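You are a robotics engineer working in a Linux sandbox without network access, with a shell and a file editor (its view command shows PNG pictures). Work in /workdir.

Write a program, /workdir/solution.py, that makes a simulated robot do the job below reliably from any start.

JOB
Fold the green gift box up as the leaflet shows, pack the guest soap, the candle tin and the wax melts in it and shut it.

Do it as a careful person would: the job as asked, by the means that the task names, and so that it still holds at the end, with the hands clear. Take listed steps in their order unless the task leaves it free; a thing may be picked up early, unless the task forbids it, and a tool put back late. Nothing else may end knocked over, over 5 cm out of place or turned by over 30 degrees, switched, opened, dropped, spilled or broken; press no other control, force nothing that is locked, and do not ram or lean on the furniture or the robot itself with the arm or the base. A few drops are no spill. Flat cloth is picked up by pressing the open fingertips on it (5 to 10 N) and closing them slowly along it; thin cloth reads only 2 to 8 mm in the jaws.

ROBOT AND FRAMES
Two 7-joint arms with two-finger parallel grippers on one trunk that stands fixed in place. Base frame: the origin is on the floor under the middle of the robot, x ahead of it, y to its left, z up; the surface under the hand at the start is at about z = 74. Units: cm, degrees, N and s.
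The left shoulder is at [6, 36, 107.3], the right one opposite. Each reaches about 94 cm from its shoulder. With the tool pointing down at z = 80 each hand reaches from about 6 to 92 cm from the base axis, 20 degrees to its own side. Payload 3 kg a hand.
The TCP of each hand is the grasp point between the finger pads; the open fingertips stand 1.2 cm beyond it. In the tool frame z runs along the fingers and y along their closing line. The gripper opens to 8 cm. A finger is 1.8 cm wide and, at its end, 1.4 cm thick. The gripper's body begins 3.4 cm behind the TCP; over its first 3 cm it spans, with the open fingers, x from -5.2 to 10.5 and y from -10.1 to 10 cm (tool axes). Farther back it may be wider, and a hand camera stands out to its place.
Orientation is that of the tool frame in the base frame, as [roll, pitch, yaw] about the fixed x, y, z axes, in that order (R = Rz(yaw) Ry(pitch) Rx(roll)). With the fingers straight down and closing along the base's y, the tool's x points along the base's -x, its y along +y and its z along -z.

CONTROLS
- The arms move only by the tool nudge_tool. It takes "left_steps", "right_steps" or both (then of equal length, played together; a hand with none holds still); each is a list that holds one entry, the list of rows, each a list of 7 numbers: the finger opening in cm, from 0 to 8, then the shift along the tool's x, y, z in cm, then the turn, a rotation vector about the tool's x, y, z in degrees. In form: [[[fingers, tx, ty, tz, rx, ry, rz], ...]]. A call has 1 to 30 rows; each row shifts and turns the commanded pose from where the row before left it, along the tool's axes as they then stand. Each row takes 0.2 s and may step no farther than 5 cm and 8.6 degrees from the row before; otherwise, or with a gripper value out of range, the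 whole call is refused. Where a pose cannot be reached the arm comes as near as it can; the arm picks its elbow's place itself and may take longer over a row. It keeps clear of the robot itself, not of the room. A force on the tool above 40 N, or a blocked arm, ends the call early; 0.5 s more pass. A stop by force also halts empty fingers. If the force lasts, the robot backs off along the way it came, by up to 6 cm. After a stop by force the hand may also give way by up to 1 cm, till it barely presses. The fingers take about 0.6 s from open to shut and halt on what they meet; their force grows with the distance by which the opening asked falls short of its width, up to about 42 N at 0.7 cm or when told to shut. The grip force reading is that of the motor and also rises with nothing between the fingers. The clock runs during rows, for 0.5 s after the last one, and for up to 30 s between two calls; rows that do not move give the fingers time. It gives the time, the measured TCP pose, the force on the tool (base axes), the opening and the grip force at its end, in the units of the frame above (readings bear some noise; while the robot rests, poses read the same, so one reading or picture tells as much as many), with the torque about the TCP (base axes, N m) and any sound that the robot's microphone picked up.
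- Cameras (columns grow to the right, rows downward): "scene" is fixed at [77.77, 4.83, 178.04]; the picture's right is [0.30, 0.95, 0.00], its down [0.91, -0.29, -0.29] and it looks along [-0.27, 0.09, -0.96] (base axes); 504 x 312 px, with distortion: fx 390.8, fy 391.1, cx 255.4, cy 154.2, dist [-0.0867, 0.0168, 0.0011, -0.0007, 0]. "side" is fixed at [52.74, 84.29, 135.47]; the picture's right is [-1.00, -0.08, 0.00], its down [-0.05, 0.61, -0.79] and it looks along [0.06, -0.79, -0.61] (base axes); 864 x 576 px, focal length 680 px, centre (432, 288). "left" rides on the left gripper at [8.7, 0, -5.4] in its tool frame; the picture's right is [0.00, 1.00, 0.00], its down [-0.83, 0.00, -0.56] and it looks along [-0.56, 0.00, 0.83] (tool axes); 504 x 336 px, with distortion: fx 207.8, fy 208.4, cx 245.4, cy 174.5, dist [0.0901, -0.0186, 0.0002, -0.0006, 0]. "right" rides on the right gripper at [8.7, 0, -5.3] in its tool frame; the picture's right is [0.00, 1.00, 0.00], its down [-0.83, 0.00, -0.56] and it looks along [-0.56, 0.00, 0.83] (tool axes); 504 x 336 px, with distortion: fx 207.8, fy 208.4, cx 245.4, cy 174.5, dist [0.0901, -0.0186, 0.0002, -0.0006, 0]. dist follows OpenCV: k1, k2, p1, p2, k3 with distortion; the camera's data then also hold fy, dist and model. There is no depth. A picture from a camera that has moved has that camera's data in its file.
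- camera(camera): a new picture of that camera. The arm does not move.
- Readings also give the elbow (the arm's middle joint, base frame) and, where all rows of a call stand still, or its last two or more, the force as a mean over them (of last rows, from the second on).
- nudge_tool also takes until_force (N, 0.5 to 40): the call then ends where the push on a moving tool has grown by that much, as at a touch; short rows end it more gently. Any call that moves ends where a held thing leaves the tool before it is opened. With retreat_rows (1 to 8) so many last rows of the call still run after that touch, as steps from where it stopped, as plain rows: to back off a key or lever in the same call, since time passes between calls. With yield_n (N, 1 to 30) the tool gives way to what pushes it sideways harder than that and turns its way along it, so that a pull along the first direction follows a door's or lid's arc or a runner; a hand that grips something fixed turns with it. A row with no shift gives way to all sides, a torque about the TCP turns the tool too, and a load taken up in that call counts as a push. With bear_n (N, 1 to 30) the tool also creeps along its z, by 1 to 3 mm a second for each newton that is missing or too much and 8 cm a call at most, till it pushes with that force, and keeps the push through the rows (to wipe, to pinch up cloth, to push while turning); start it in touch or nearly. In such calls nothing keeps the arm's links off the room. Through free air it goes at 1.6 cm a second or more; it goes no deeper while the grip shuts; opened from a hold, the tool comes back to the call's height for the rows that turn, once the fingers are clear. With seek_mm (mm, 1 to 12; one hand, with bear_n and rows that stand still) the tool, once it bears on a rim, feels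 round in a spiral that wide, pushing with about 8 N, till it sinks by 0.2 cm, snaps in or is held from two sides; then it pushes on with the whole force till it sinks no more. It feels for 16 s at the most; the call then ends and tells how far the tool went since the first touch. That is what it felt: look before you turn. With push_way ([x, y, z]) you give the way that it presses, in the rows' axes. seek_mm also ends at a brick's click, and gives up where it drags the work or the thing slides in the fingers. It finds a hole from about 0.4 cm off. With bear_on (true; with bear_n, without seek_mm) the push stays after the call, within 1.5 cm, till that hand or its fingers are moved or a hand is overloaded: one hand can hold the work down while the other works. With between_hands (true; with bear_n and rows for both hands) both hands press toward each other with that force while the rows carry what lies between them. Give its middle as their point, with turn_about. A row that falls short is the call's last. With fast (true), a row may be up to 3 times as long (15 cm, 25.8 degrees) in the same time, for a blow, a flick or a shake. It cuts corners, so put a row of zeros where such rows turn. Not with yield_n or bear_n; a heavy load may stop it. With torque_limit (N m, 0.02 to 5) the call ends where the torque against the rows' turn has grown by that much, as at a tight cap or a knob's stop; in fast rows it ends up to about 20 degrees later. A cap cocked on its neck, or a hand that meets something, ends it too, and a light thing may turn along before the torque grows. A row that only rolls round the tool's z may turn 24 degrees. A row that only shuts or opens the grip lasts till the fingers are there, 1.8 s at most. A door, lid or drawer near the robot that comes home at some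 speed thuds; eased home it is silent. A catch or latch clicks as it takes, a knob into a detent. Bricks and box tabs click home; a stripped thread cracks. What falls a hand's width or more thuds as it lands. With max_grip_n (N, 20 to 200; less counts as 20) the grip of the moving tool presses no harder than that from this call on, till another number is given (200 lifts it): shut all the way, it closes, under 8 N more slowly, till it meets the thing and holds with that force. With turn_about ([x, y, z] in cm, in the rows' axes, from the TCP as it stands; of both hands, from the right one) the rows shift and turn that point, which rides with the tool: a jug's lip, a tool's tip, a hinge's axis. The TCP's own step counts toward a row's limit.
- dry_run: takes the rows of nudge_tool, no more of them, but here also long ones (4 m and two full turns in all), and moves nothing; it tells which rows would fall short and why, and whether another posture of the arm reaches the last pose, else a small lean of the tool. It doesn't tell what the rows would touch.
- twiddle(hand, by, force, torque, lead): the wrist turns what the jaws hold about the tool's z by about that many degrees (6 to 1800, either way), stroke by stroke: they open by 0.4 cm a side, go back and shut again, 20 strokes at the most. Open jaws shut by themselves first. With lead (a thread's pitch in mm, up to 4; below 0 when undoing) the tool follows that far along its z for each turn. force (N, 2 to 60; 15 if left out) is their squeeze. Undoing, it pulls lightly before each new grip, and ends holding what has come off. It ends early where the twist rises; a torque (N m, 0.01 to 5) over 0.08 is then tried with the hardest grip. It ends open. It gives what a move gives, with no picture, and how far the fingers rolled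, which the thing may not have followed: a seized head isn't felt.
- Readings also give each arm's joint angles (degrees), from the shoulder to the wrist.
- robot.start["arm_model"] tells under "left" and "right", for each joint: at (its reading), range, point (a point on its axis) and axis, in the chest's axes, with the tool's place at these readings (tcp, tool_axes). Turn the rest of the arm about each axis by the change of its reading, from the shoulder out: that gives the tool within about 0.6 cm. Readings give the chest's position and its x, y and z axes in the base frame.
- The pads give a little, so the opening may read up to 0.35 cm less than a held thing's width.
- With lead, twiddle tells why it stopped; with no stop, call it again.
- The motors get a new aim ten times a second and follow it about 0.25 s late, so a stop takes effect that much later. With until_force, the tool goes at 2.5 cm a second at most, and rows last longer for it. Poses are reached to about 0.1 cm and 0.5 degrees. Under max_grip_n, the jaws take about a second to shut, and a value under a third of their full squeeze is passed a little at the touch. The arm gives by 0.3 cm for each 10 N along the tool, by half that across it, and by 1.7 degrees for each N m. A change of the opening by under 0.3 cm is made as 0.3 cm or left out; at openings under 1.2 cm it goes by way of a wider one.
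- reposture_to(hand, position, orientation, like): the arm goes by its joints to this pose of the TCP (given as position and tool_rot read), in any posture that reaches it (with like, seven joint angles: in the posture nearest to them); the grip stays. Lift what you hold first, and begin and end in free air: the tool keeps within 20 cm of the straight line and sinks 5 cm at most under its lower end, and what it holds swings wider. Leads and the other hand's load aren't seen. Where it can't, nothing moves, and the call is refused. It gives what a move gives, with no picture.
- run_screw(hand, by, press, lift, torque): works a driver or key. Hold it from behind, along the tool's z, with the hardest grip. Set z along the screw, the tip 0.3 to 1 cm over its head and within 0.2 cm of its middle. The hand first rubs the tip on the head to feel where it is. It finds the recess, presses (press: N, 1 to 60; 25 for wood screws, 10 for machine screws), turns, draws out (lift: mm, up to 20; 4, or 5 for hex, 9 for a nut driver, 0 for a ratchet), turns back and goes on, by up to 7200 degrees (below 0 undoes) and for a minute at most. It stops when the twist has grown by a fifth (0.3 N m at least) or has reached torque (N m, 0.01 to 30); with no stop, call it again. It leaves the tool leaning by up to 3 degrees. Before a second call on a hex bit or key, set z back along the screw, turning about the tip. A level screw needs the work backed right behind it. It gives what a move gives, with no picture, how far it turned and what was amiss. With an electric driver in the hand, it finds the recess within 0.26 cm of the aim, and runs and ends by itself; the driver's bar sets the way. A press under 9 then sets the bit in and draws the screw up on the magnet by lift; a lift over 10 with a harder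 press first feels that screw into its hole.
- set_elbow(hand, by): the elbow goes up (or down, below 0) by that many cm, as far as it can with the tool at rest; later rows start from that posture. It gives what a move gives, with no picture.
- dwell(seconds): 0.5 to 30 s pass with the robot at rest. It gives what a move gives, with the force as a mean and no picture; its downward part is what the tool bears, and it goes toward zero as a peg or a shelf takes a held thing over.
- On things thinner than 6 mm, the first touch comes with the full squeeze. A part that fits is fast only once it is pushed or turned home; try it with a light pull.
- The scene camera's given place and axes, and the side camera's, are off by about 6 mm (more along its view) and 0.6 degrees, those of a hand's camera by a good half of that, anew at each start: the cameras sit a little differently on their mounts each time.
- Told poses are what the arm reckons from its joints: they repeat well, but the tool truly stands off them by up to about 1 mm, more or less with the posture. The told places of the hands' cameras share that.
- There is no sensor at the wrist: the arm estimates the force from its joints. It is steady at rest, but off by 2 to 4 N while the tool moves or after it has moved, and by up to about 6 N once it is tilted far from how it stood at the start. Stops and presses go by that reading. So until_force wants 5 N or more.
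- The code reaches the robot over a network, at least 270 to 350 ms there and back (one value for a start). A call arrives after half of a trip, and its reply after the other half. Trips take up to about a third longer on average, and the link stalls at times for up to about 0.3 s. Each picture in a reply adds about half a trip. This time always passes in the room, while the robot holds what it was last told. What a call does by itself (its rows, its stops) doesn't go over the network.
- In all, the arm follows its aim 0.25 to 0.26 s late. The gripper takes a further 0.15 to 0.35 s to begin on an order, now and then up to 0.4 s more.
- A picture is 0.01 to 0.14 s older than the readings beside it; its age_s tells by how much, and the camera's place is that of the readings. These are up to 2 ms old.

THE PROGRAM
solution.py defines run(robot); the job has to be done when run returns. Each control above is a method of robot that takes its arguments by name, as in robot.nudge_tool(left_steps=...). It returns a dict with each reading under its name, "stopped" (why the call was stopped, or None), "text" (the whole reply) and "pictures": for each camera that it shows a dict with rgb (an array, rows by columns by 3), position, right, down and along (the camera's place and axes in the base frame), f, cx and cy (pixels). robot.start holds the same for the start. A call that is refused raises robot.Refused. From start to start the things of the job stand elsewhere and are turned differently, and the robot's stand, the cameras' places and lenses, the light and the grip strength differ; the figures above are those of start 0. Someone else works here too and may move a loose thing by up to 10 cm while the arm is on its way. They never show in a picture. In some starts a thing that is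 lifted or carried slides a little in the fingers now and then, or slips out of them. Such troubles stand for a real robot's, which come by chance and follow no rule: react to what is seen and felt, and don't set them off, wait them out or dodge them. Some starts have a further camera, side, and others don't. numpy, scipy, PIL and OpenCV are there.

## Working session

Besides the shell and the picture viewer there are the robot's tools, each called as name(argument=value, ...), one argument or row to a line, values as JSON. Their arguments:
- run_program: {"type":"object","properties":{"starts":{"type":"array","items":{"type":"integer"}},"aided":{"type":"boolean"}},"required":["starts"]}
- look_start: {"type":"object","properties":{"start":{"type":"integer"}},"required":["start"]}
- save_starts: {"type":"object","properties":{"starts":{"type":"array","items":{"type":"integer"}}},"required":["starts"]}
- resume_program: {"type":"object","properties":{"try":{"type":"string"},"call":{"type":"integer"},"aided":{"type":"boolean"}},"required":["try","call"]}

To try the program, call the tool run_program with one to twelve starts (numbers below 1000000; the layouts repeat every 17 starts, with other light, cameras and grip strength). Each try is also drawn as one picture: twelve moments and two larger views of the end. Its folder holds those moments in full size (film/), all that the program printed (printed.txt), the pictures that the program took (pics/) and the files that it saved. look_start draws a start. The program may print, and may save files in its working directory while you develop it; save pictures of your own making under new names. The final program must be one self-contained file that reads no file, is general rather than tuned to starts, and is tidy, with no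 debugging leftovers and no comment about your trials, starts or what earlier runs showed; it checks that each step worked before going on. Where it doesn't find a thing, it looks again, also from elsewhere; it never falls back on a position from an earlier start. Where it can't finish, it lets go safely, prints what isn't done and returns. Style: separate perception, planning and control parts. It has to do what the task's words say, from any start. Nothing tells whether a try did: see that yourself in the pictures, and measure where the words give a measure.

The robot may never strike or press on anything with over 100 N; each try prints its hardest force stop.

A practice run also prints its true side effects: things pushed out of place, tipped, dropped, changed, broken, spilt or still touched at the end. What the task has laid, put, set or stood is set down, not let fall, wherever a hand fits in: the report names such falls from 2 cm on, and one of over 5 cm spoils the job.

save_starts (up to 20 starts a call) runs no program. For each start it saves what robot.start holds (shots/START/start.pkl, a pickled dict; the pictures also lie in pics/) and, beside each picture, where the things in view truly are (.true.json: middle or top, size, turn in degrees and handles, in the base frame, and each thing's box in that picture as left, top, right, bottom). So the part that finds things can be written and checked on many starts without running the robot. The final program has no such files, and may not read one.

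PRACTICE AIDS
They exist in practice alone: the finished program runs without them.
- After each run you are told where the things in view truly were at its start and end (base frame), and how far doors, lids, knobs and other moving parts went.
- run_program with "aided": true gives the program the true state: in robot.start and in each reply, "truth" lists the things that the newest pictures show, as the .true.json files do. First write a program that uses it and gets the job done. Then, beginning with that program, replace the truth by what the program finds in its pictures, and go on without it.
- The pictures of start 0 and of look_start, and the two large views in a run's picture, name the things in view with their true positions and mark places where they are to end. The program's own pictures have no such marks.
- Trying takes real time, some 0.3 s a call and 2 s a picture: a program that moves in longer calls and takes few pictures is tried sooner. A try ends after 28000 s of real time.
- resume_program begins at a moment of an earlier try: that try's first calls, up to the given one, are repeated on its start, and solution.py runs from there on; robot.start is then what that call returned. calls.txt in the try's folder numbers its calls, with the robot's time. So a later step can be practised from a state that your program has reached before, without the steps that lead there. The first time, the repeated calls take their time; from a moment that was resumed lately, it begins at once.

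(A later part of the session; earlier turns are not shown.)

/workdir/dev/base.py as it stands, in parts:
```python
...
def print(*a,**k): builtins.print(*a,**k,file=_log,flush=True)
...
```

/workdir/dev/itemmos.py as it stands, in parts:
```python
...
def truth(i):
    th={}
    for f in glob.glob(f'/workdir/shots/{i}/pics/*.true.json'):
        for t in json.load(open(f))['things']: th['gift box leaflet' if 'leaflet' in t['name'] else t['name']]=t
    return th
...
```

```bash
cd /workdir && cat src/5_skills.py && cat src/dev_run.py && cat src/dev_log.py && cat build.sh last.sh brief.sh
```

```text
# ---------------------------------------------------------------------------------------------
# Control: folding
# ---------------------------------------------------------------------------------------------

class Flap:
    """A panel on the rim of the blank, with the hand that folds it by its outer finger."""

    def __init__(self, arms, box, hand, hinge, outward, camera, width, lean=0.0, gain=1.0, binding=20):
        self.arms, self.hand, self.width, self.lean, self.gain = arms, hand, width, lean, gain
        self.binding = binding  # N cm that the crease resists with when it is folded right over
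        self.hinge = box.point([*hinge, 0])
        self.outward, self.camera = box.way(outward), box.way(camera)
        self.outer = np.sign(np.cross(DOWN, self.camera) @ self.outward)
        self.corner = HALF_FINGER if lean else 0.0
        self.straddle = width + 1.2

    def pad(self, grip):
        """The lower edge of the outer finger's pad, in the tool frame."""
        return np.array([self.corner, self.outer * grip / 2, TIP])

    def pose(self, out, up, roll=0.0, grip=OPEN, inward=0.0, down=0.0, hold=0.0):
        """The aim for the pad's edge, measured from the hinge, as it pushes inward and down and
        the inner finger holds the blank down."""
        R = turn(np.cross(self.outward, UP), roll) @ tool_axes(
            DOWN * cos(self.lean) - self.camera * sin(self.lean), self.camera)
        pad = self.pad(grip)
        inner = [self.corner, -self.outer * (grip / 2 + 1.15), TIP]
        finger_give = inward / 60 if grip < OPEN else 0.0
        at = self.hinge + self.outward * (out - finger_give) + UP * up
        loads = [(pad, self.outward * inward + UP * down), (inner, UP * hold)]
        return self.arms.loaded(self.hand, Pose(at - R @ pad, R, grip), loads)

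    def thrust(self, angle):
        """The force that the hand bears along the panel."""
        angle *= self.gain
        return self.arms.force(self.hand) @ (self.outward * cos(angle) + UP * sin(angle))

    def scooped(self, angle, thrust):
        """The pad wedged against the panel's cut edge, carrying it up by friction."""
        angle *= self.gain
        slant = angle - math.degrees(math.asin(min(1.9 * angle, 25) / self.width / thrust))
        up = 0.18 + self.width * sin(angle) - CARD / 2 * cos(angle)
        roll = math.degrees(math.asin((up - 0.33) / 9.15))
        out = self.width * cos(angle) + CARD / 2 * sin(angle)
        return self.pose(out, up, roll, OPEN, thrust * cos(slant), thrust * sin(slant), 5)

    def bent(self, angle, pushing=True, clear=0.0):
        """The pad pushing the panel, once it stands off the table, to an angle."""
        moment = np.interp(angle, [20, 60, 138, 143], [24, 18, 18, self.binding]) if pushing else 0.0
        if angle <= 90:
            out = self.width * cos(angle) + CARD / 2 * sin(angle) + clear
            up = CARD / 2 + self.width * sin(angle) - CARD / 2 * cos(angle) - 0.9
            roll = np.interp(angle, [25, 70], [-3, 0])
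            return self.pose(out, up, roll, self.straddle, moment / self.width / sin(angle), 2 * pushing)
        reach = self.width - 0.9
        out = reach * cos(angle) + CARD / 2 * sin(angle)
        up = CARD / 2 + reach * sin(angle) - CARD / 2 * cos(angle)
        return self.pose(out, up, 0, self.straddle, moment / reach * sin(angle), -moment / reach * cos(angle))


def facing_flaps(arms, box, hinge, width, middle, binding=20):
    """Two panels across the blank from each other, one for each hand."""
    return [Flap(arms, box, hand, (side * hinge, middle + 2.3 * side), side * U, side * V, width, 24, 1, binding)
            for hand, side in HANDS.items()]


def scoop(arms, flaps, thrust):
    """Break the creases of two opposite panels that lie flat, by squeezing their cut edges."""

    def both(way, **options):
        arms.move({flap.hand: way(flap) for flap in flaps}, **options)

    both(lambda f: [f.pose(f.width + 0.85, 9, -4), f.pose(f.width + 0.85, 3, -4)])
    arms.settle()
    both(lambda f: [f.pose(f.width + 0.85, 0.8, -4)], step=1)
    both(lambda f: [f.pose(f.width + 0.85, -0.1, -4, down=3)], step=0.3)
    for flap in flaps:
        flap.hinge[2] += np.clip(arms.where(flap.hand, flap.pad(OPEN))[2] - 0.05 - flap.hinge[2], -0.2, 0.3)
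    log('table', [f.hinge[2] for f in flaps])  #D
    both(lambda f: [f.pose(f.width + 0.85, 0.03, -4, down=4), f.pose(f.width, 0.03, -4, down=4),
                    f.pose(f.width, 0.03, -4, inward=8, down=4)], step=0.3)
    both(lambda f: [f.pose(f.width, 0.03, -1.7, OPEN, 8, 3, 3), f.pose(f.width, 0.03, -1.7, OPEN, thrust, 2, 6)],
         step=0.3, swing=1)
    asked = thrust + np.clip(thrust - np.mean([f.thrust(0) for f in flaps]), -4, 8)
    both(lambda f: [f.pose(f.width, 0.03, -1.7, OPEN, asked, 2, 6)])
    log('squeezed %.1f' % asked)  #D
    for angle in range(6, 43, 6):
        both(lambda f: [f.scooped(angle - 3, asked), f.scooped(angle, asked)])
        felt = np.mean([f.thrust(angle) for f in flaps])
        log('scoop %d %.1f %.1f' % (angle, asked, felt))  #D
        asked = np.clip(asked + 0.5 * (thrust - felt - angle / 30), thrust - 8, thrust + 9)
    both(lambda f: [f.pose(f.width + 0.85, f.width * sin(42 * f.gain), 12), f.pose(f.width + 0.85, 8)], step=0.8)
    log('scooped')  #D


def straddle(arms, flaps):
    """Put each hand's outer finger against the cut edge of its scooped panel."""
    arms.reach({f.hand: [f.pose(f.width + 1, up, 0, f.straddle) for up in (9, 3)] for f in flaps})
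    arms.move({f.hand: [f.bent(18, False, clear=1), f.bent(18, False)] for f in flaps}, step=0.7)


def bend(arms, flap, angle):
    """Fold a straddled panel over to an angle, and come back with it."""
    arms.move({flap.hand: [flap.bent(a) for a in [*np.arange(18, angle - 2, 5), angle]]}, step=1)
    log('bent')  #D
    if angle > 140:
        wanted = flap.bent(angle, pushing=False)
        short = np.clip(arms.pose(flap.hand).p[2] - wanted.p[2], 0, 0.4)
        arms.move({flap.hand: [shifted(arms.aim[flap.hand], 1.3 * short * DOWN)] * 2}, step=0.2)
        log('short %.2f' % short)  #D
    arms.move({flap.hand: [flap.bent(a, False) for a in [*np.arange(angle, 92, -8), 90]]}, step=1)


def bend_pair(arms, flaps, angle):
    """Fold two opposite scooped panels in turn; the idle hand keeps the blank from sliding."""
    first, second = flaps
    straddle(arms, flaps)
    bend(arms, first, angle)
    arms.move({first.hand: [first.pose(CARD / 2, first.width - 3.6, 0, first.straddle)]}, step=0.7)
    log('stop')  #D
    bend(arms, second, angle)
    arms.move({f.hand: [f.pose(3, f.width - 1.5, 0, f.straddle), f.pose(3, 10, 0, f.straddle)] for f in flaps}, step=1)
    log('released')  #D


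def hold_down(arms, box, hand, v, force):
    """Pin the blank to the table with the open fingers."""
    arms.reach({hand: [box.pose((0, v, z), lengthwise(), OPEN) for z in (10, 2.3)]})
    if not arms.touch(hand, 3):
        raise Setback('the %s hand did not meet the blank' % hand)
    arms.bear(hand, force, keep=True)


def fold_ear(arms, box, hand, side):
    """Swing an ear round into the box and squeeze it against its side wall."""
    end, wide = HANDS[hand], 6.5

    def pad(inward, beyond, grip=wide, z=3.5):
        at = (side * (SIDE_HINGE - inward + grip / 2), end * (EAR_HINGE + beyond), z + 0.34)
        return box.pose(at, crosswise(hand, 22), grip, (-HALF_FINGER, 0, TIP))

    def swung(angle, reach=4.4):
        lag = np.interp(angle, [60, 110], [1.3, 0])
        return pad(reach * sin(angle) - CARD / 2 * cos(angle) - lag, reach * cos(angle) + CARD / 2 * sin(angle))

    arms.reach({hand: [pad(-4.6, 4.2, z=9), pad(-4.6, 4.2, z=6.2)]})
    arms.move({hand: [pad(-4.6, 4.2)] + [swung(a) for a in range(10, 121, 10)] + [pad(3.3, -4)]}, step=1)
    arms.move({hand: [pad(1.05, -4, 1.2)] * 4}, step=0.4)
    log('ear squeezed')  #D
    arms.move({hand: [pad(3.6, -4)] * 3 + [swung(a) for a in (120, 100, 80, 65)]}, step=1)
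    arms.lift(6, hand)


def raise_front(arms, box):
    """With the floor pinned, lift the front panels by their scooped end to crease the front wall."""

    def outer_pad(v, z, lean):
        return box.pose((0, v, z), lengthwise(lean), 6.0, (0, -3, TIP))

    hold_down(arms, box, 'left', 9, 20)
    arms.reach({'right': [outer_pad(-20, 9, 14), outer_pad(-20, 2.5, 14)]})
    arms.move({'right': [outer_pad(*w) for w in (
        (-20, 0.6, 14), (-18.3, 0.6, 14), (-17.3, 1.4, 18), (-16, 2.8, 22), (-14.5, 4.3, 22),
        (-13, 5.5, 22), (-11, 6.8, 22), (-8.7, 7.5, 22))]}, step=0.5)
    log('front up')  #D
    arms.move({'right': [outer_pad(-15, 7.5, 22), outer_pad(-18, 12, 12)]}, step=1)
    arms.lift(10, 'left')


def press_back_ears(arms, box):
    """Pin the box by the tops of its back ears, which also draws both sides upright."""

    def tips(z, grip):
        return box.pose((0, 8.6, z), crosswise('left', 12), grip)

    arms.reach({'left': [tips(11, OPEN), tips(6.8, OPEN)]})
    arms.move({'left': [tips(5.5, OPEN), tips(5.2, 7.5), tips(4.9, 7.0)]}, step=0.3)
    for grip in (7.0, 6.2, 5.4):
        arms.bear('left', 15, grip, keep=True)
        log('ears pressed')  #D


def front_jaws(box, z, grip, v=-8.3):
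    """The right hand's jaws astride the finished front wall."""
    return box.pose((0, v, z), lengthwise(), grip)


def roll_front(arms, box):
    """Push the front wall up and roll the inner wall over the ears and down behind it."""

    def inner_pad(v, z, lean, grip=5.3):
        return box.pose((0, v, z), lengthwise(lean), grip, (0, grip / 2, TIP))

    arms.reach({'right': [inner_pad(-17, 12, 12), inner_pad(-17.5, 7.2, 12)]})
    arms.move({'right': [inner_pad(v, z, 12) for v, z in ((-10, 7.5), (-8, 7.6), (-6.6, 7.2), (-6.2, 6.3))]}, step=0.6)
    log('over')  #D
    way = ((-6.5, 5.7, 8, 4), (-6.6, 5, 4, 2.8), (-6.6, 4.3, 0, 2.3), (-6.3, 3.9, 0, 2.6), (-5.4, 3, 0, 3.5),
           (-5.6, 1.8, 0, 3.3), (-6.4, 1.4, 0, 2.4), (-7.2, 1.4, 0, 1.6))
    for w in way:
        arms.move({'right': [inner_pad(*w)] * 2}, step=0.4)
        log(str(w))  #D


def click_tabs(arms, box):
    """Bear on the front wall while the jaws sweep the tabs along the floor into their slots."""
    before = arms.clicks
    for force in (20, 26, 16, 30):
        level = box.local(arms.where('right'))[1]
        arms.move({'right': [front_jaws(box, 1.5, 1.6, level)] + [front_jaws(box, 1.5, 0.0, level)] * 4}, step=0.4)
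        log('centred')  #D
        arms.grip('right', 2.0)
        for grip in (2.0, 0.5, 1.3):
            arms.bear('right', force, grip)
            log('tabs %d %.1f' % (force, grip))  #D
        if arms.clicks - before >= 2:
            return True
    return False


def pinch_front(arms, box):
    """Hold the box by its front wall."""
    arms.reach({'right': [front_jaws(box, 12, 3.5), front_jaws(box, 6.5, 3.5)]})
    arms.move({'right': [front_jaws(box, 1.3, 3.5)] + [front_jaws(box, 1.3, 0.0)] * 4}, step=1)
    log('front pinched')  #D


def lid_flap(arms, box):
    return Flap(arms, box, 'left', (0, FLAP_HINGE), V, -U, FLAP)


def crease_flap(arms, box, angle):
    flap = lid_flap(arms, box)
    straddle(arms, [flap])
    bend(arms, flap, angle)
    arms.move({'left': [flap.pose(3.4, 2.4, 0, flap.straddle)]}, step=1)
    log('flap creased')  #D


def lift_lid(arms, box, fold):
    """Lift the lid by its flap, which rests at the angle fold, to crease the back wall."""

    def jaws(rise, grip, beyond=0.0):
        def way(angle):
            return np.array([0, cos(angle), sin(angle)])
        at = END_HINGE * V + CARD / 2 * UP + (WALL + LID) * way(rise) + (2.2 + beyond) * way(rise + fold)
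        return box.pose(at, lengthwise(rise + fold - 90), grip)

    arms.reach({'left': [jaws(0, 4.0, 4), jaws(0, 4.0)]}, step=1)
    arms.grip('left', 0.0)
    log('flap pinched')  #D
    arms.move({'left': [jaws(rise, 0.0) for rise in range(4, 61, 4)]}, step=1.5)
    log('lifted')  #D
    arms.move({'left': [jaws(rise, 0.0) for rise in range(56, 23, -4)]}, step=1.5)
    arms.move({'left': [jaws(24, 4.0)] * 3 + [jaws(24, 4.0, 7)]})
    log('lid let go')  #D


def behind_lid(box, v, z):
    return box.pose((0, v, z), crosswise('left', 32), OPEN, (-HALF_FINGER, 0, TIP))


def pushing_lid(box, rise):
    """The left fingertips behind the lid while it rises with the back wall."""
    reach = np.interp(rise, [30, 90], [20, 17.5])
    return behind_lid(box, END_HINGE + reach * cos(rise), CARD / 2 + reach * sin(rise))


def raise_back(arms, box):
    """Push the lid from behind until the back wall stands, and let it spring back."""
    arms.reach({'left': [behind_lid(box, 37, 20), behind_lid(box, 37, 5)]})
    arms.move({'left': [behind_lid(box, 28.5, 3.4)]}, step=1)
    arms.move({'left': [pushing_lid(box, rise) for rise in range(10, 101, 5)]}, step=1.5)
    log('back up')  #D
    arms.move({'left': [pushing_lid(box, rise) for rise in range(95, 29, -5)]}, step=2)
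    log('back let go')  #D


def on_lid(angle, reach, off=0.0):
    """A point on the outside of the lid, which stands at an angle to the upright back wall."""
    off += CARD / 2
    return np.array([0, END_HINGE - reach * sin(angle) + off * cos(angle),
                     CARD / 2 + WALL + reach * cos(angle) + off * sin(angle)])


def cradle(box, angle, twist=90):
    """One left fingertip on the lid; as the lid comes down, the other backs up the back wall."""
    span, at = 7.1, on_lid(angle, 6.5 + 2.5 * cos(twist))
    lean = min(32, math.degrees(math.acos((END_HINGE + CARD / 2 - at[1]) / span)))
    at += (on_lid(angle, 0, FINGER * sin(twist)) - on_lid(angle, 0)) * max(0, sin(90 - angle - lean))
    return box.pose(at - U * span / 2 * cos(twist), crosswise('left', lean) @ turn(UP, -twist), span,
                    (-HALF_FINGER * cos(twist), -span / 2, TIP))


def shut_lid(arms, box):
    """Swing the lid over with the left hand; the right holds the box, then tucks the flap in."""

    def front(v, z, edge):
        return box.pose((0, v, z), crosswise('right', 38), OPEN, (edge * HALF_FINGER, 0, TIP))

    def both_fingers(angle, reach):
        return box.pose(on_lid(angle, reach), crosswise('left', 32), 7.1, (-HALF_FINGER, 0, TIP))

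    arms.reach({'right': [front(-14, 13, 1), front(-8.5, 8, 1)]})
    arms.move({'right': [front(-8.5, 6.3, 1)]}, step=0.7)
    if not arms.touch('right', 1.8):
        raise Setback('the right hand did not meet the front wall')
    arms.bear('right', 16, keep=True)
    arms.move({'left': [pushing_lid(box, rise) for rise in range(30, 91, 5)]}, step=1.5)
    arms.move({'left': [both_fingers(angle, np.interp(angle, [20, 42], [12, 9])) for angle in range(6, 43, 4)]}, step=1)
    log('lid 42')  #D
    arms.move({'left': [cradle(box, 42, twist) for twist in range(6, 91, 6)]}, step=1)
    log('pivoted')  #D
    arms.reach({'right': [front(-8.8, 6.2, 1), front(-14.5, 8.2, -1)]}, step=0.7)
    log('hold off')  #D
    arms.move({'left': [cradle(box, angle) for angle in range(45, 73, 3)]}, step=0.4)
    log('lid 72')  #D
    for v, z in ((-10.5, 8.2), (-9.3, 7.9), (-8.2, 7.4), (-7.2, 6.9)):
        arms.move({'right': [front(v, z, -1)]}, step=0.4)
        log('tuck')  #D
    arms.move({'left': [cradle(box, 79)], 'right': [front(-7.45, 6.8, -1)]}, step=0.15)
    log('lid 79')  #D
    arms.move({'right': [front(-12, 7.5, -1)]}, step=1)
    log('off')  #D
    arms.move({'left': [cradle(box, 85)]}, step=0.2, until_force=18)
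    log('lid 85')  #D
    arms.move({'right': [front(-12, 10, 1), front(-6.5, 10, 1), front(-6.5, 8.3, 1)]}, step=1.5)
    arms.move({'right': [front(-6.5, 5.6, 1)]}, step=0.25, until_force=12)
    log('lid 90')  #D
    arms.move({'left': [shifted(arms.aim['left'], box.way(0.6 * V + UP)), shifted(arms.aim['left'], box.way(2 * V + 8 * UP))]}, step=1)
    arms.bear('right', 14)
    log('pressed')  #D
    arms.lift(2, 'right')
    log('up')  #D
    arms.lift(10, 'left', 'right')
    log('shut')  #D


# ---------------------------------------------------------------------------------------------
# Control: carrying
# ---------------------------------------------------------------------------------------------

GRASP_HEIGHT = 0.9
CARRY_HEIGHT = 11.0


def over(spot, z, grip):
    """Fingertips at a height over a spot, the jaws closing across the spot's u."""
    return spot.pose((0, 0, z), tool_axes(DOWN, U), grip)


def pick(arms, hand, spot, width):
    """Take up a thing by its width; tells whether it is in the jaws."""
    wide = min(OPEN, width + 3)
    arms.reach({hand: [over(spot, CARRY_HEIGHT, wide), over(spot, 4, wide)]})
    if arms.move({hand: [over(spot, GRASP_HEIGHT, wide)]}, step=0.5, until_force=8):
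        arms.move({hand: [over(spot, CARRY_HEIGHT, wide)]}, step=2)
        return False
    arms.move({hand: [over(spot, GRASP_HEIGHT, 0)] * 7}, max_grip_n=20)
    arms.move({hand: [over(spot, 2, 0), over(spot, CARRY_HEIGHT, 0)]}, step=1.5)
    log('picked')  #D
    return abs(arms.width(hand) - width) < 0.6


def put(arms, hand, spot, width):
    """Set the held thing down on a spot."""
    arms.reach({hand: [over(spot, CARRY_HEIGHT, 0)]}, step=3)
    arms.move({hand: [over(spot, GRASP_HEIGHT + 3, 0)]}, step=1.5)
    arms.move({hand: [over(spot, GRASP_HEIGHT - 0.3, 0)]}, step=0.3, until_force=5)
    log('down')  #D
    arms.grip(hand, width + 0.9)
    arms.move({hand: [over(spot, 3.5, width + 0.9), over(spot, CARRY_HEIGHT, width + 0.9)]}, step=1.5, max_grip_n=200)
    log('put')  #D


def drag(arms, box, goal):
    """Slide the flat blank along the table with the left fingertips."""
    grasp = (0, 6, 0)
    arms.reach({'left': [box.pose((0, 6, z), lengthwise(), OPEN) for z in (10, 2.3)]})
    if not arms.touch('left', 3):
        raise Setback('the left hand did not meet the blank')
    arms.bear('left', 16)
    start, slip = arms.aim['left'], 1.15
    shift = (goal.point(grasp) - box.point(grasp)) * [slip, slip, 0]
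    end = Pose(start.p + shift, turn(UP, (goal.yaw - box.yaw) * slip) @ start.R, OPEN)
    arms.move({'left': [end]}, step=1.5, swing=3, bear_n=16)
    arms.lift(11, 'left')
def park(arms,box,left=(0,24,16),right=(0,-22,16)):
    arms.move({h:[box.pose(at,box.R.T@arms.aim[h].R,OPEN)] for h,at in (('left',left),('right',right)) if at})
def pack(arms):
    for name,w,(u,v,a) in (('guest soap',4.6,(2.1,3,-90)),('candle tin',5.2,(0,-3.8,-90)),('wax melts',3.8,(-3.7,2.3,-180))):
        if FIRST==7 and w!=3.8: continue
        t=TRUTH[name]; yaw=(t['yaw']+225)%180-225 if w!=5.2 else -90
        assert pick(arms,'right',Frame(*t['centre'][:2],74,yaw),w); post(arms)
        b=true_box(); put(arms,'right',Frame(*b.point((u,v,CARD)),b.yaw+a),w); t=TRUTH[name]; say(b.local(t['centre']),t['yaw']-b.yaw,t['n'])
def view(arms,tag,l=(-2,22,20),r=(-2,-12,20),lc=False,rc=False):
    post(arms); b=true_box()
    for h,at,c in (('right',r,rc),('left',l,lc)):
        if at: arms.stand(h,b.pose(at,crosswise(h) if c else tool_axes([-sin(10),0,-cos(10)],-U),OPEN))
    post(arms); log('view'); shoot(arms,tag)
def run(robot):
    robot=Spy(robot); arms=Arms(robot); B=true_box
    wings=lambda:facing_flaps(arms,B(),WING_HINGE,WING,WING_MIDDLE)
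    sides=lambda:facing_flaps(arms,B(),SIDE_HINGE,WALL,-2,55)
    def s0():
        goal=Frame(49,6,74,3); view(arms,'start',r=(-2,-20,20))
        for _ in range(3):
            if np.linalg.norm(B().origin-goal.origin)<1.5 and abs(B().yaw-goal.yaw)<3: break
            drag(arms,B(),goal); log('dragged')
        view(arms,'flat'); view(arms,'flat2',(2,30,20),(-2,-8,20),1,1); b=B(); arms.move({'left':[b.pose((8,30,14),crosswise('left',24),8)],'right':[b.pose((-8,17,14),crosswise('right',24),8)]})
        scoop(arms,wings(),24); shoot(arms,'wings scooped')
    def s1(): bend_pair(arms,wings(),164)
    def s2():
        view(arms,'wings',(6,12,16),(-6,-10,16),1,1); scoop(arms,sides(),24); shoot(arms,'sides scooped'); bend_pair(arms,sides(),148)
    def s3():
        view(arms,'sides',(0,19,16),(-3,-16,16),1,0)
        hold_down(arms,B(),'right',-11,15)
        for s in (-1,1): fold_ear(arms,B(),'left',s); log('ear')
        arms.lift(10,'right'); view(arms,'back ears',(-3,19,16),(0,-16,16),0,1); hold_down(arms,B(),'left',12.5,15)
        for s in (-1,1): fold_ear(arms,B(),'right',s); log('ear')
        park(arms,B(),None,(0,-18,14)); arms.lift(10,'left')
    def s4():
        view(arms,'ears')
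        b=B(); scoop(arms,[lid_flap(arms,b),Flap(arms,b,'right',(0,-14.1),-V,-U,5.0,gain=1.2)],24)
        view(arms,'ends scooped')
        raise_front(arms,B()); log('front')
    def s5():
        if FIRST!=5: view(arms,'front',(0,14,18),(-2,-16,18),1,0); press_back_ears(arms,B()); roll_front(arms,B())
        arms.lift(8,'left')
        if not click_tabs(arms,B()): raise Setback('tabs')
        arms.grip('right',3); arms.lift(9,'right')
    def s6():
        view(arms,'tabs')
        pinch_front(arms,B()); crease_flap(arms,B(),120)
        lift_lid(arms,B(),62); shoot(arms,'lid lifted'); raise_back(arms,B())
        arms.grip('right',4); arms.lift(9,'right'); arms.move({'left':[behind_lid(B(),36,12),behind_lid(B(),36,26)]}); log('ready')
    def s7():
        if FIRST!=7: view(arms,'open',(-2,24,28))
        arms.stand('right',true_box().pose((-2,-12,20),lengthwise(),OPEN),0); post(arms); pack(arms); post(arms)
    def s8():
        FIRST==8 or view(arms,'packed',(0,36,26),(0,-14,16),1,1); arms.move({'left':[behind_lid(B(),36,9),behind_lid(B(),28,7)]}); shut_lid(arms,B()); robot.dwell(seconds=10); log('wait'); shoot(arms,'shut')
    try:
        for i,s in enumerate((s0,s1,s2,s3,s4,s5,s6,s7,s8)):
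            if i>=FIRST: say('== stage',i,'#%d'%DEV['n']); s()
    except Setback as e: say('SETBACK',e); log('at'); post(arms)
FIRST=8


import builtins, pickle
np.set_printoptions(precision=2, suppress=True, linewidth=200)
_f=open('log.txt','w'); TRUTH={}; DEV={'n':0,'arms':None}
def _note(r):
    t=r.get('truth')
    if t:
        for x in (t['things'] if isinstance(t,dict) else t): TRUTH[x['name'].replace('green gift box ','')]=dict(x,n=DEV['n'])
def true_box():
    b=TRUTH['green gift box']; return Frame(b['centre'][0],b['centre'][1],74,b['yaw'])
def say(*a): builtins.print(*a,file=_f,flush=True)
def log(tag,*more):
    a=DEV['arms']
    if 'green gift box' in TRUTH:
        B=true_box(); b=TRUTH['green gift box']
        an=' '.join(''.join(w[0] for w in k.split()).upper()+'=%.0f'%v['now'] for k,v in sorted(TRUTH.items()) if 'now' in v and abs(v['now'])>0.4 and v['n']==DEV['n'])
        tail=f"{an} {b['centre'][:2]} {b['yaw']} {b['tilt']}"
    else: B=DEV.get('box') or Frame(0,0,74,0); tail=''
    say(tag,*more,*[f"{h[0]}{B.local(a.where(h))} F{np.round(B.R.T@a.force(h))} g{a.width(h):.1f}" for h in HANDS],tail,'#%d'%DEV['n'])
class Spy:
    def __init__(s,robot):
        s._r=robot; s.start=dict(robot.start); s.Refused=robot.Refused
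        if 'arm_model' not in s.start: s.start.update(MODEL)
        _note(s.start)
    def __getattr__(s,name):
        def call(**k):
            r=getattr(s._r,name)(**k); DEV['n']+=1; _note(r)
            if r.get('stopped') and 'as was asked' not in r['stopped']: say('STOP',r['stopped'][:200],'#%d'%DEV['n'])
            if r.get('heard'): say('HEARD',r['heard'])
            return r
        return call
_init=Arms.__init__
def _i(s,robot): _init(s,robot); DEV['arms']=s
Arms.__init__=_i
_nud=Arms._nudge
def _n(s,paths,options):
    st=_nud(s,paths,options)
    for h in paths:
        if np.linalg.norm(s.pose(h).p-s.aim[h].p)>0.8 and np.linalg.norm(s.force(h))<8: say('OFF',h,s.pose(h).p-s.aim[h].p,np.array(s.readings[h+'_joint angles']),s.readings['text'][:s.readings['text'].find('clock')][:400].replace('\n',' | '),'#%d'%DEV['n'])
    return st
Arms._nudge=_n
def post(a): say('   Q',*[f"{np.array(a.readings[h+'_joint angles']).round().astype(int).tolist()} e{np.array(a.readings[h+'_elbow']).round().astype(int).tolist()}" for h in HANDS],a.readings['clock'])
SHOTS=[]
def shoot(a,tag,cams=('left','right','scene')):
    pics={c:a.picture(c) for c in cams}; SHOTS.append(dict(tag=tag,pics=pics,truth={k:dict(v) for k,v in TRUTH.items()},n=DEV['n'],readings={k:v for k,v in a.readings.items() if k not in('pictures','truth')})); pickle.dump(SHOTS,open('shots.pkl','wb'))
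MODEL={'arm_model': {'left': {'at': [26.3, 17.86, 4.78, 101.19, -1.69, 60.98, 31.65], 'range': [[-164.0, 164.0], [-99.0, 99.0], [-164.0, 164.0], [6.0, 174.0], [-164.0, 164.0], [-33.0, 179.0], [-209.0, 119.0]], 'point': [[6.0, 36.0, 0.0], [6.0, 36.0, 0.0], [14.69, 31.71, 30.08], [21.4, 27.62, 27.56], [53.52, 8.1, 16.16], [53.52, 8.1, 16.16], [61.02, 3.48, 5.47]], 'axis': [[0.0, 0.0, -1.0], [0.443, 0.8965, 0.0], [-0.2749, 0.1359, -0.9518], [0.5126, 0.8583, -0.0256], [-0.7446, 0.4591, 0.4846], [0.5249, 0.8511, 0.0002], [-0.0007, 0.0002, 1.0]], 'slides': [False, False, False, False, False, False, False], 'tcp': [61.02, 3.48, -4.53], 'tool_axes': [[-1.0, 0.0003, -0.0007], [0.0003, 1.0, -0.0002], [0.0007, -0.0002, -1.0]]}, 'right': {'at': [-18.23, -11.81, 0.48, 142.41, 0.11, 49.37, -17.89], 'range': [[-164.0, 164.0], [-99.0, 99.0], [-164.0, 164.0], [6.0, 174.0], [-164.0, 164.0], [-33.0, 179.0], [-209.0, 119.0]], 'point': [[6.0, -36.0, 0.0], [6.0, -36.0, 0.0], [-0.15, -33.98, 30.93], [7.55, -36.44, 32.62], [40.42, -47.0, 13.9], [40.42, -47.0, 13.9], [48.8, -49.7, 3.21]], 'axis': [[0.0, 0.0, 1.0], [0.3128, 0.9498, 0.0], [-0.1945, 0.064, 0.9788], [0.3051, 0.9523, -0.0017], [0.7228, -0.2327, -0.6507], [0.3062, 0.952, -0.0003], [0.0006, -0.0005, -1.0]], 'slides': [False, False, False, False, False, False, False], 'tcp': [48.81, -49.71, -6.79], 'tool_axes': [[-1.0, -0.001, -0.0006], [-0.001, 1.0, -0.0005], [0.0006, -0.0005, -1.0]]}}, 'chest axes': [[1.0, 0.0, 0.0], [0.0, 1.0, 0.0], [0.0, 0.0, 1.0]], 'chest position': [0.0, -0.0, 107.32]}
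cat src/0_head.py src/4_arms.py src/5_skills.py src/dev_log.py src/${1:-dev_run}.py > solution.py; python3 -m py_compile solution.py
d=$(ls -d runs/* | tail -${1:-1} | head -1); echo $d; sed -E 's/ (LBE|LFE|RBE|RFE)=(8[5-9]|9[0-5])//g; s/\. /,/g; s/  +/ /g; s/\[ /[/g; s/\.\]/]/g' $d/log.txt | cut -c1-230
sh last.sh $1 | grep -v -E "^(${2:-table|ear sq|squeezed|ears pr|\(})" | sed -E 's/ (FW=(89|90)|LS=89|RS=89|WT=(79|80|81)|IW=(99|100))//g'
```

```bash
cd /workdir && ls dev runs | tail -40 && cat dev/P.py dev/t_start.py dev/t_box.py dev/mos.py dev/itemmos.py && ls shots/0 shots/0/pics | head -40
```

```text
040_start6
041_start6
042_start6
043_start6
044_start6
045_start6
046_start6
047_start6
048_start6
049_start6
050_start6
051_start6
052_start6
053_start6
054_start6
055_start6
056_start6
057_start6
058_start6
059_start6
060_start6
061_start6
062_start6
063_start6
064_start6
065_start6
066_start6
067_start6
068_start6
069_start6
070_start6
071_start6
072_start6
073_start6
074_start6
075_start6
076_start6
077_start6
078_start6
079_start6
import sys,time,pickle,json,glob; sys.path.insert(0,'/workdir/dev')
exec(open('/workdir/src/0_head.py').read()+open('/workdir/src/1_perception.py').read())
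from mos import mosaic,label
from itemmos import truth
np.set_printoptions(precision=2,suppress=True,linewidth=200)
NAMES={'right side':'far side','left side':'near side','lid flap':'flap','right lid wing':'far wing','left lid wing':'near wing','right front ear':'far front ear','left front ear':'near front ear','right back ear':'far back ear','left back ear':'near back ear'}
def tbox(t):
    b=t['green gift box']; return Box(*b['centre'][:2],b['yaw'],{NAMES.get(k,k):v['now'] for k,v in t.items() if 'now' in v and abs(v['now'])>2})
def draw(box,p,reach=0.4,z=2):
    im=cv2.resize(np.ascontiguousarray(p.data['rgb'][:len(p.red)]),None,fx=z,fy=z,interpolation=cv2.INTER_CUBIC)
    _,_,pts,out=FINE.edges(box,p); o=edge_offsets(p,pts,out,reach)
    for q,d in zip(p.project(pts),o):
        if not np.isnan(d): cv2.circle(im,tuple(int(v) for v in (q+.5)*z),1,(255,0,0) if np.isinf(d) else (0,255,255) if abs(d)<.15 else (255,255,0),-1)
    return im
def short(b): return ' '.join(''.join(w[0] for w in k.split()).upper()+'=%.0f'%v for k,v in sorted(b.angles.items()))
from P import *
for i in map(int,sys.argv[1:]) if sys.argv[1:] else range(37):
    s=pickle.load(open(f'/workdir/shots/{i}/start.pkl','rb')); th={**truth((i+17)%34),**truth(i)}; T=tbox(th)
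    pics=[Picture(c,s['pictures'][c]) for c in ('scene','left','right')]
    t0=time.time(); b=find_box(Box(60,5,0),pics,28,range(-180,180,6),2); t1=time.time(); b2=fit_box(b,pics,(2,1,.6))
    e=find_table_edge(pics,b2); l=find_leaflet(pics,b2); t2=time.time()
    le=''
    if l and 'gift box leaflet' in th:
        t=th['gift box leaflet']; le=np.r_[l.local(t['centre'])[:2]-[9.65,0],t['yaw']+90-l.yaw]
    its=[]
    for p in pics[::2]:
        its.append('|')
        for g in find_items(p,(60,-15),40): t=th[g.name]; its.append('%s%.1f/%d/%.1f'%(g.name[0],np.hypot(*(g.frame.origin-t['centre'])[:2]),0 if g.name[0]=='c' else (g.frame.yaw-t['yaw']+90)%180-90,g.misfit))
    print(i,np.r_[(b2.origin-T.origin)[:2],b2.yaw-T.yaw],'%.2f'%np.mean(agreement(b2,pics,1)),e,l and np.r_[l.origin[:2],l.yaw],le,*its,'%.1f %.1f'%(t1-t0,t2-t1))
from P import *
S=[s for r in ('075','076','077') for s in pickle.load(open(f'/workdir/runs/{r}_start6/shots.pkl','rb'))]
mounts={h:np.zeros(6) for h in HANDS}
fl=[s for s in S if s['tag'] in('flat','flat2')]
pics=[Picture(c,s['pics'][c]) for s in fl for c in HANDS]; T=tbox(fl[0]['truth'])
t0=time.time(); b=fit_box(Box(T.origin[0]+1,T.origin[1]-1,T.yaw+2),pics,(2,1,.5,.3),mounts); print(mounts,b.origin-T.origin,b.yaw-T.yaw,np.mean(agreement(b,pics)),time.time()-t0)
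ims=[draw(b,p) for p in pics[:2]]
NEW={'wings':both('wing'),'sides':both('side'),'back ears':both('back ear'),'ears':both('front ear'),'ends scooped':['inner wall','flap'],'front':['front wall','inner wall'],'tabs':['front wall','inner wall'],'open':['back wall','flap'],'shut':['back wall','lid','flap']}
for s in S:
    if s['tag'] not in NEW and s['tag']!='packed': continue
    t0=time.time(); T=tbox(s['truth']); pics=[Picture(c,s['pics'][c],mounts[c]) for c in HANDS]
    new=NEW.get(s['tag'],[]); b=b.folded({k:T[k]+8 for k in new}|({'wall top':T['wall top']} if 'inner wall' in new else {}))
    b=find_box(b,pics,11,range(-15,16,5),1.5); b=fit_box(b,pics,(1.5,.8))
    for k in new: b=scan_hinge(b,pics,k)
    b=fit_box(b,pics,(.6,.3))
    print(s['tag'],(b.origin-T.origin)[:2],'%.1f %.2f'%(b.yaw-T.yaw,np.mean(agreement(b,pics))),'%.1fs'%(time.time()-t0)); print('    ',' '.join(''.join(w[0] for w in k.split()).upper()+'=%.0f/%.0f'%(v,T[k]) for k,v in sorted(b.angles.items())))
    if s['tag'] in('front','packed'): ims+=[draw(b,p) for p in pics]
mosaic(ims,2)
import pickle,sys,cv2,numpy as np
def mosaic(ims,n,path='/workdir/v/a.png'):
    h=max(i.shape[0] for i in ims); w=max(i.shape[1] for i in ims)
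    ims=[np.pad(i,((0,h-i.shape[0]),(0,w-i.shape[1]),(0,0))) for i in ims]; ims+=[ims[0]*0]*(-len(ims)%n)
    cv2.imwrite(path,np.vstack([np.hstack(ims[k:k+n]) for k in range(0,len(ims),n)])[...,::-1])
def label(im,t):
    im=np.ascontiguousarray(im).copy(); cv2.putText(im,t,(4,16),0,.5,(255,0,0),2); return im
import sys; sys.path.insert(0,'/workdir'); sys.path.insert(0,'/workdir/dev')
from mos import *
from ortho import proj
import json,glob,os
def truth(i):
    th={}
    for f in glob.glob(f'/workdir/shots/{i}/pics/*.true.json'):
        for t in json.load(open(f))['things']: th['gift box leaflet' if 'leaflet' in t['name'] else t['name']]=t
    return th
if __name__=='__main__':
  ims=[]
  for i in list(range(0,37,2)):
    s=pickle.load(open(f'/workdir/shots/{i}/start.pkl','rb')); th=truth(i)
    for c in ('scene','right'):
        p=s['pictures'][c]
        for n in ('guest soap','candle tin','wax melts'):
            if n not in th: ims.append(np.zeros((120,120,3),np.uint8)); continue
            x,y,z=th[n]['centre']; Y,X=np.meshgrid(y+np.arange(6,-6,-.1)[:120],x+np.arange(6,-6,-.1)[:120])
            m=proj(p,np.stack([X,Y,X*0+z],-1)).astype(np.float32)
            ims.append(cv2.remap(p['rgb'],m[...,0]-.5,m[...,1]-.5,cv2.INTER_CUBIC))
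  mosaic(ims,12)
shots/0:
pics
start.pkl

shots/0/pics:
000_left.json
000_left.png
000_left.true.json
000_right.json
000_right.png
000_right.true.json
000_scene.json
000_scene.png
000_scene.true.json
000_side.json
000_side.png
000_side.true.json
```

View /workdir/start0/pics/000_side.png

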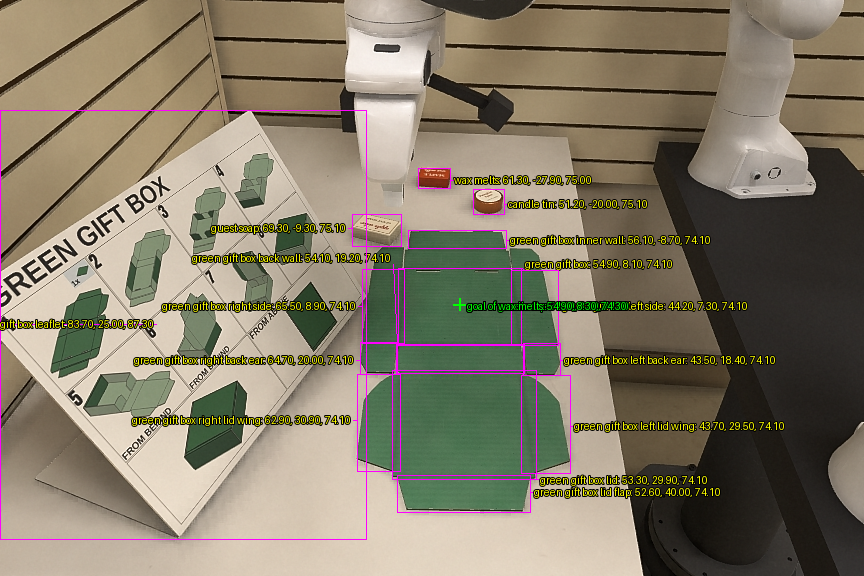

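View /workdir/start0/pics/000_scene.png

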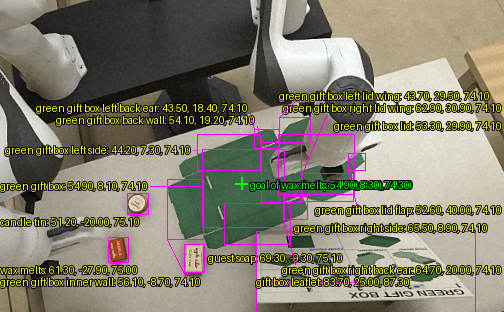

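```bash
cd /workdir && cat > dev/t_lay.py <<'E'
from P import *
for i in range(17):
    th={**truth(i+17),**truth(i)}
    f=lambda n:'%5.1f %5.1f %4.0f'%(*th[n]['centre'][:2],th[n]['yaw']) if n in th else '-'
    print(i,' | '.join(f(n) for n in ('green gift box','gift box leaflet','guest soap','candle tin','wax melts')))
E
cd dev && python3 t_lay.py; cd ..; grep -h -E "^   Q|== stage" runs/07[5679]*/log.txt | cut -c1-150
```

```text
0  54.9   8.1    4 |  83.7  25.0 -107 |  69.3  -9.3  -18 |  51.2 -20.0 -138 |  61.3 -27.9   -2
1  57.3   4.2  -13 |  89.1  11.3  -85 |  42.4 -15.7   46 |  71.3 -14.5 -150 |  74.8 -27.8  -30
2  59.5  12.6    3 |  83.5  23.8  -78 |  42.4 -18.4  120 |  62.8 -14.6 -151 |  51.4 -16.1  -30
3  65.1   7.7  -12 | - |  53.3 -17.6  -57 |  53.4 -33.8  172 |  63.9 -21.4   -1
4  54.5   0.8   12 |  84.9   8.6 -102 |  65.5 -22.6   70 |  38.8 -33.0  -41 |  53.4 -25.1   -3
5  51.4   7.3   -8 |  91.6  12.2  -81 |  45.3 -17.0  158 |  72.0 -13.7  -35 |  63.1 -20.7  165
6  58.0  -5.0   -2 |  89.5  11.9 -103 |  44.0 -22.3  -26 |  64.4 -35.8  -15 |  46.7 -32.6  111
7  60.3  12.1    7 |  86.9  27.4  -97 |  62.8 -20.6  101 |  75.5 -21.7   33 |  78.4  -7.5 -159
8  61.9  11.9   -6 | - |  81.9 -11.3   96 |  52.3 -14.1  -71 |  67.1 -20.7 -128
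9  66.3  14.7    2 | - |  59.3 -25.4   88 |  70.5 -18.2 -165 |  66.9 -28.1  -27
10  68.9   3.2   11 |  93.0  19.1  -86 |  51.8 -21.4  -78 |  48.3  -0.5 -100 |  65.7 -23.7   92
11  58.8  12.3  -12 | - |  70.3 -26.5  -64 |  83.9  -8.1  136 |  74.0 -11.0  165
12  58.4  11.4    7 | - |  60.3 -15.7  165 |  43.3 -11.2  161 |  35.9  -9.2  106
13  46.4  10.0   -7 | - |  43.7 -23.3  124 |  57.9 -13.5  131 |  70.6 -15.6  172
14  57.9  -1.8    8 |  83.3  11.5  -90 |  73.3 -24.1 -170 |  46.3 -23.3 -152 |  58.0 -31.9   76
15  72.4  14.4   -7 | - |  53.7 -16.2 -103 |  54.6 -32.6   14 |  79.8 -17.2  -90
16  64.9   9.3  -25 | - |  62.9 -27.1 -127 |  89.0 -27.6  -88 |  61.6 -40.0  161
== stage 0 #0
   Q [26, 18, 5, 101, -2, 61, 32] e[21, 28, 135] [-18, -12, 0, 142, 0, 49, -18] e[8, -36, 140] 0.0
   Q [-34, 22, 56, 118, -17, 60, 30] e[23, 39, 135] [-54, 19, 68, 126, -18, 58, 27] e[20, -42, 136] 9.0
   Q [-22, 18, 48, 139, -27, 31, 51] e[22, 36, 136] [-54, 19, 68, 126, -17, 58, 27] e[20, -42, 136] 32.8
   Q [-97, 22, 108, 144, -22, 56, 31] e[12, 46, 137] [-34, 20, 70, 126, -16, 56, 44] e[22, -37, 136] 39.7
   Q [-97, 22, 108, 144, -22, 56, 31] e[12, 46, 137] [-34, 20, 70, 126, -16, 56, 44] e[22, -37, 136] 39.7
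   Q [-108, 23, 108, 146, -31, 46, -65] e[10, 48, 137] [-31, 21, 72, 128, -27, 49, -34] e[22, -36, 136] 51.1
== stage 1 #49
== stage 2 #61
   Q [-71, 40, 66, 137, -26, 29, -73] e[21, 55, 129] [16, 52, 47, 102, -44, 24, -12] e[32, -22, 122] 111.0
   Q [-42, 21, 62, 131, -29, 43, -44] e[22, 41, 135] [-33, 21, 70, 135, -30, 42, -37] e[22, -37, 136] 117.6
== stage 3 #95
   Q [-31, 44, 54, 124, -34, 22, -39] e[31, 43, 127] [-29, 38, 61, 140, -40, 15, -36] e[29, -41, 130] 172.2
   Q [-88, 19, 101, 150, -32, 39, -40] e[14, 45, 138] [-29, 22, 59, 127, -20, 53, 32] e[23, -38, 135] 180.1
   Q [-24, 24, 40, 136, 17, 17, -83] e[25, 39, 134] [-12, 31, 45, 124, -35, 38, 46] e[28, -35, 131] 218.0
   Q [-87, 21, 101, 149, -22, 47, 44] e[15, 45, 137] [-29, 22, 58, 128, -28, 43, -53] e[24, -38, 135] 229.5
== stage 4 #138
   Q [-38, 19, 57, 144, -34, 30, 59] e[22, 40, 136] [-45, 32, 64, 134, -13, 30, -75] e[25, -44, 132] 267.5
   Q [-104, 24, 115, 148, -21, 54, 40] e[11, 47, 138] [-24, 21, 59, 120, -16, 59, 33] e[23, -36, 135] 275.6
   Q [-59, 8, 55, 158, -21, 18, 26] e[16, 40, 138] [-12, 28, 39, 128, -33, 34, 40] e[27, -35, 132] 299.3
   Q [-104, 24, 115, 148, -21, 54, 40] e[11, 47, 138] [-24, 21, 59, 120, -16, 59, 33] e[23, -36, 135] 306.6
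== stage 5 #174
   Q [-94, -23, 125, 140, 37, 32, 12] e[14, 20, 134] [-30, 28, 56, 131, -21, 32, 29] e[26, -40, 133] 330.3
   Q [-78, 21, 98, 145, -32, 43, -34] e[16, 44, 137] [-28, 21, 58, 124, -17, 56, 30] e[23, -37, 135] 337.6
   Q [-48, 25, 68, 145, -32, 23, -34] e[22, 43, 135] [5, 41, 29, 119, -39, 30, 51] e[32, -30, 127] 391.3
== stage 5 #0
== stage 6 #8
   Q [-48, 25, 67, 144, -33, 23, -33] e[22, 43, 135] [0, 30, 36, 121, -31, 38, 46] e[28, -31, 131] 388.4
   Q [-108, 23, 118, 149, -20, 54, 39] e[10, 47, 138] [-24, 21, 59, 121, -16, 58, 34] e[23, -36, 135] 396.3
== stage 7 #38
   Q [-126, 75, 104, 151, -42, 66, -61] e[-5, 65, 118] [-8, 32, 45, 122, -35, 41, 49] e[28, -33, 131] 461.5
   Q [-121, 30, 133, 144, -18, 68, 37] e[5, 48, 137] [-23, 21, 59, 120, -16, 59, 34] e[23, -36, 135] 468.5
   Q [-122, 29, 134, 144, -18, 68, 36] e[6, 48, 138] [-58, 32, 50, 147, -66, 27, -59] e[23, -51, 131] 526.0
== stage 7 #0
   Q [-122, 29, 134, 144, -18, 68, 36] e[5, 48, 138] [33, 7, 1, 129, 0, 44, 23] e[16, -29, 138] 526.2
   Q [-122, 29, 134, 144, -18, 68, 36] e[5, 48, 138] [15, 1, -10, 155, 0, 24, -106] e[15, -35, 139] 539.7
   Q [-122, 29, 134, 144, -18, 68, 36] e[5, 48, 138] [51, 24, -4, 118, 2, 38, 35] e[19, -20, 133] 553.9
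== stage 8 #13
   Q [-122, 29, 134, 144, -18, 68, 36] e[5, 48, 138] [51, 24, -4, 118, 2, 38, 35] e[19, -20, 133] 553.9
   Q [-143, 35, 136, 153, -29, 57, -64] e[-1, 49, 136] [-25, 23, 56, 126, -28, 44, -51] e[24, -37, 135] 564.6
   Q [-4, 6, 37, 132, -5, 44, -43] e[16, 32, 138] [-54, 45, 78, 133, -13, 30, -73] e[27, -50, 128] 612.1
   Q [-107, 24, 117, 148, -22, 54, 40] e[10, 47, 138] [-22, 21, 58, 120, -16, 59, 34] e[23, -35, 135] 634.9
== stage 8 #0
```

```bash
cd /workdir && sh brief.sh 1 | tail -32 | cut -c1-200; cp -r src src_bak1
```

```text
runs/079_start6
== stage 8 #0
lid 42 l[-0.01 3.56 11.51] F[-1, 1, 2] g7.1 r[0.04 -7.78 5.86] F[-1, 3,16] g8.0 BW=90 IW=90 LLW=90 L=41 LF=61 RLW=91 WT=89 [50.2, 5.9] 11.0 0 #7
pivoted l[0.04 7.77 8.52] F[-1, 1, 2] g7.1 r[0.04 -7.79 5.85] F[-1, 3,17] g8.0 BW=90 IW=90 LLW=90 L=41 LF=61 RLW=91 WT=89 [50.2, 5.9] 11.0 0 #8
hold off l[0.04 7.82 8.51] F[-0, 0, 2] g7.1 r[-0.03 -15.06 7.61] F[-1, 0,-0] g8.0 BW=90 IW=90 LLW=90 L=41 RLW=91 WT=89 [50.2, 5.8] 11.0 0 #10
lid 72 l[0.03 5.92 5.72] F[-1,-2, 4] g7.1 r[-0.14 -14.88 7.6 ] F[-1, 1, 0] g8.0 BW=90 IW=90 LLW=90 L=70 LF=61 RLW=91 WT=89 [50.3, 5.6] 11.0 0 #11
tuck l[-0.01 5.93 5.74] F[-1,-1, 3] g7.1 r[-0.07 -10.88 7.68] F[1, 0,-1] g8.0 BW=90 IW=90 LLW=90 L=70 LF=61 RLW=91 WT=89 [50.3, 5.6] 11.0 0 #12
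tuck l[-0.01 5.94 5.75] F[-2,-1, 4] g7.1 r[-0.08 -9.67 7.39] F[0,-1,-2] g8.0 BW=90 IW=90 LLW=90 L=70 LF=74 RLW=91 WT=89 [50.3, 5.6] 11.0 0 #13
tuck l[-0.01 5.93 5.72] F[-1,-1, 3] g7.1 r[-0.05 -8.57 7, ] F[1,-0,-0] g8.0 BW=87 IW=90 LLW=90 L=75 LF=86 RLW=91 WT=89 [50.3, 5.6] 11.0 0 #14
tuck l[-0.01 5.96 5.73] F[-0, 0, 2] g7.1 r[-0.04 -7.6 6.42] F[-1,-1, 0] g8.0 BW=86 IW=90 LLW=90 L=76 LF=104 RLW=91 WT=89 [50.3, 5.6] 11.0 0 #15
lid 79 l[-0.05 5.79 5.21] F[-2, 2, 1] g7.1 r[-0.05 -7.95 6.36] F[0,-3,-0] g8.0 BW=86 IW=90 LLW=90 L=82 LF=96 RLW=90 WT=89 [50.3, 5.7] 11.0 0 #16
off l[0.03 5.83 5.21] F[-1,-1, 1] g7.1 r[-0.1 -12.32 6.98] F[2, 1,-0] g8.0 BW=86 IW=90 LLW=90 L=82 LF=92 RLW=90 WT=89 [50.3, 5.6] 11.0 0 #17
lid 85 l[-0.01 5.83 4.68] F[-0,-0, 3] g7.1 r[-0.11 -12.32 6.96] F[2, 1,-0] g8.0 BW=87 IW=90 LLW=90 L=87 LF=91 RLW=90 WT=89 [50.3, 5.6] 11.0 0 #18
lid 90 l[0, 5.82 4.67] F[-0,-1, 2] g7.1 r[-0.1 -5.45 6.26] F[1,1,3] g8.0 BW=87 IW=90 LLW=90 L=91 LF=88 RLW=90 WT=89 [50.3, 5.6] 11.0 0 #20
pressed l[0.01 7.83 12.62] F[-1,-0, 0] g7.1 r[-0.07 -5.47 5.26] F[-1, 1,10] g8.0 BW=88 IW=90 LLW=90 LS=90 L=95 LF=85 RLW=90 RS=90 WT=89 [50.3, 5.6] 11.0 0 #22
up l[0.03 7.82 12.61] F[-1,-0, 0] g7.1 r[-0.07 -5.47 6.93] F[-0, 1,-1] g8.0 BW=88 IW=90 LLW=90 LS=90 L=95 LF=85 RLW=90 RS=90 WT=89 [50.3, 5.6] 11.0 0 #23
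shut l[0.05 7.81 22.62] F[-1, 0, 0] g7.1 r[0.01 -5.45 16.94] F[1,1,0] g8.0 BW=88 IW=90 LLW=90 LS=90 L=95 LF=85 RLW=90 RS=90 WT=89 [50.3, 5.6] 11.0 0 #24
wait l[0.05 7.81 22.62] F[-1, 0, 0] g7.1 r[0.01 -5.45 16.94] F[1,1,0] g8.0 BW=88 IW=90 LLW=90 LS=90 L=95 LF=85 RLW=90 RS=90 WT=89 [50.3, 5.6] 11.0 0 #25
```

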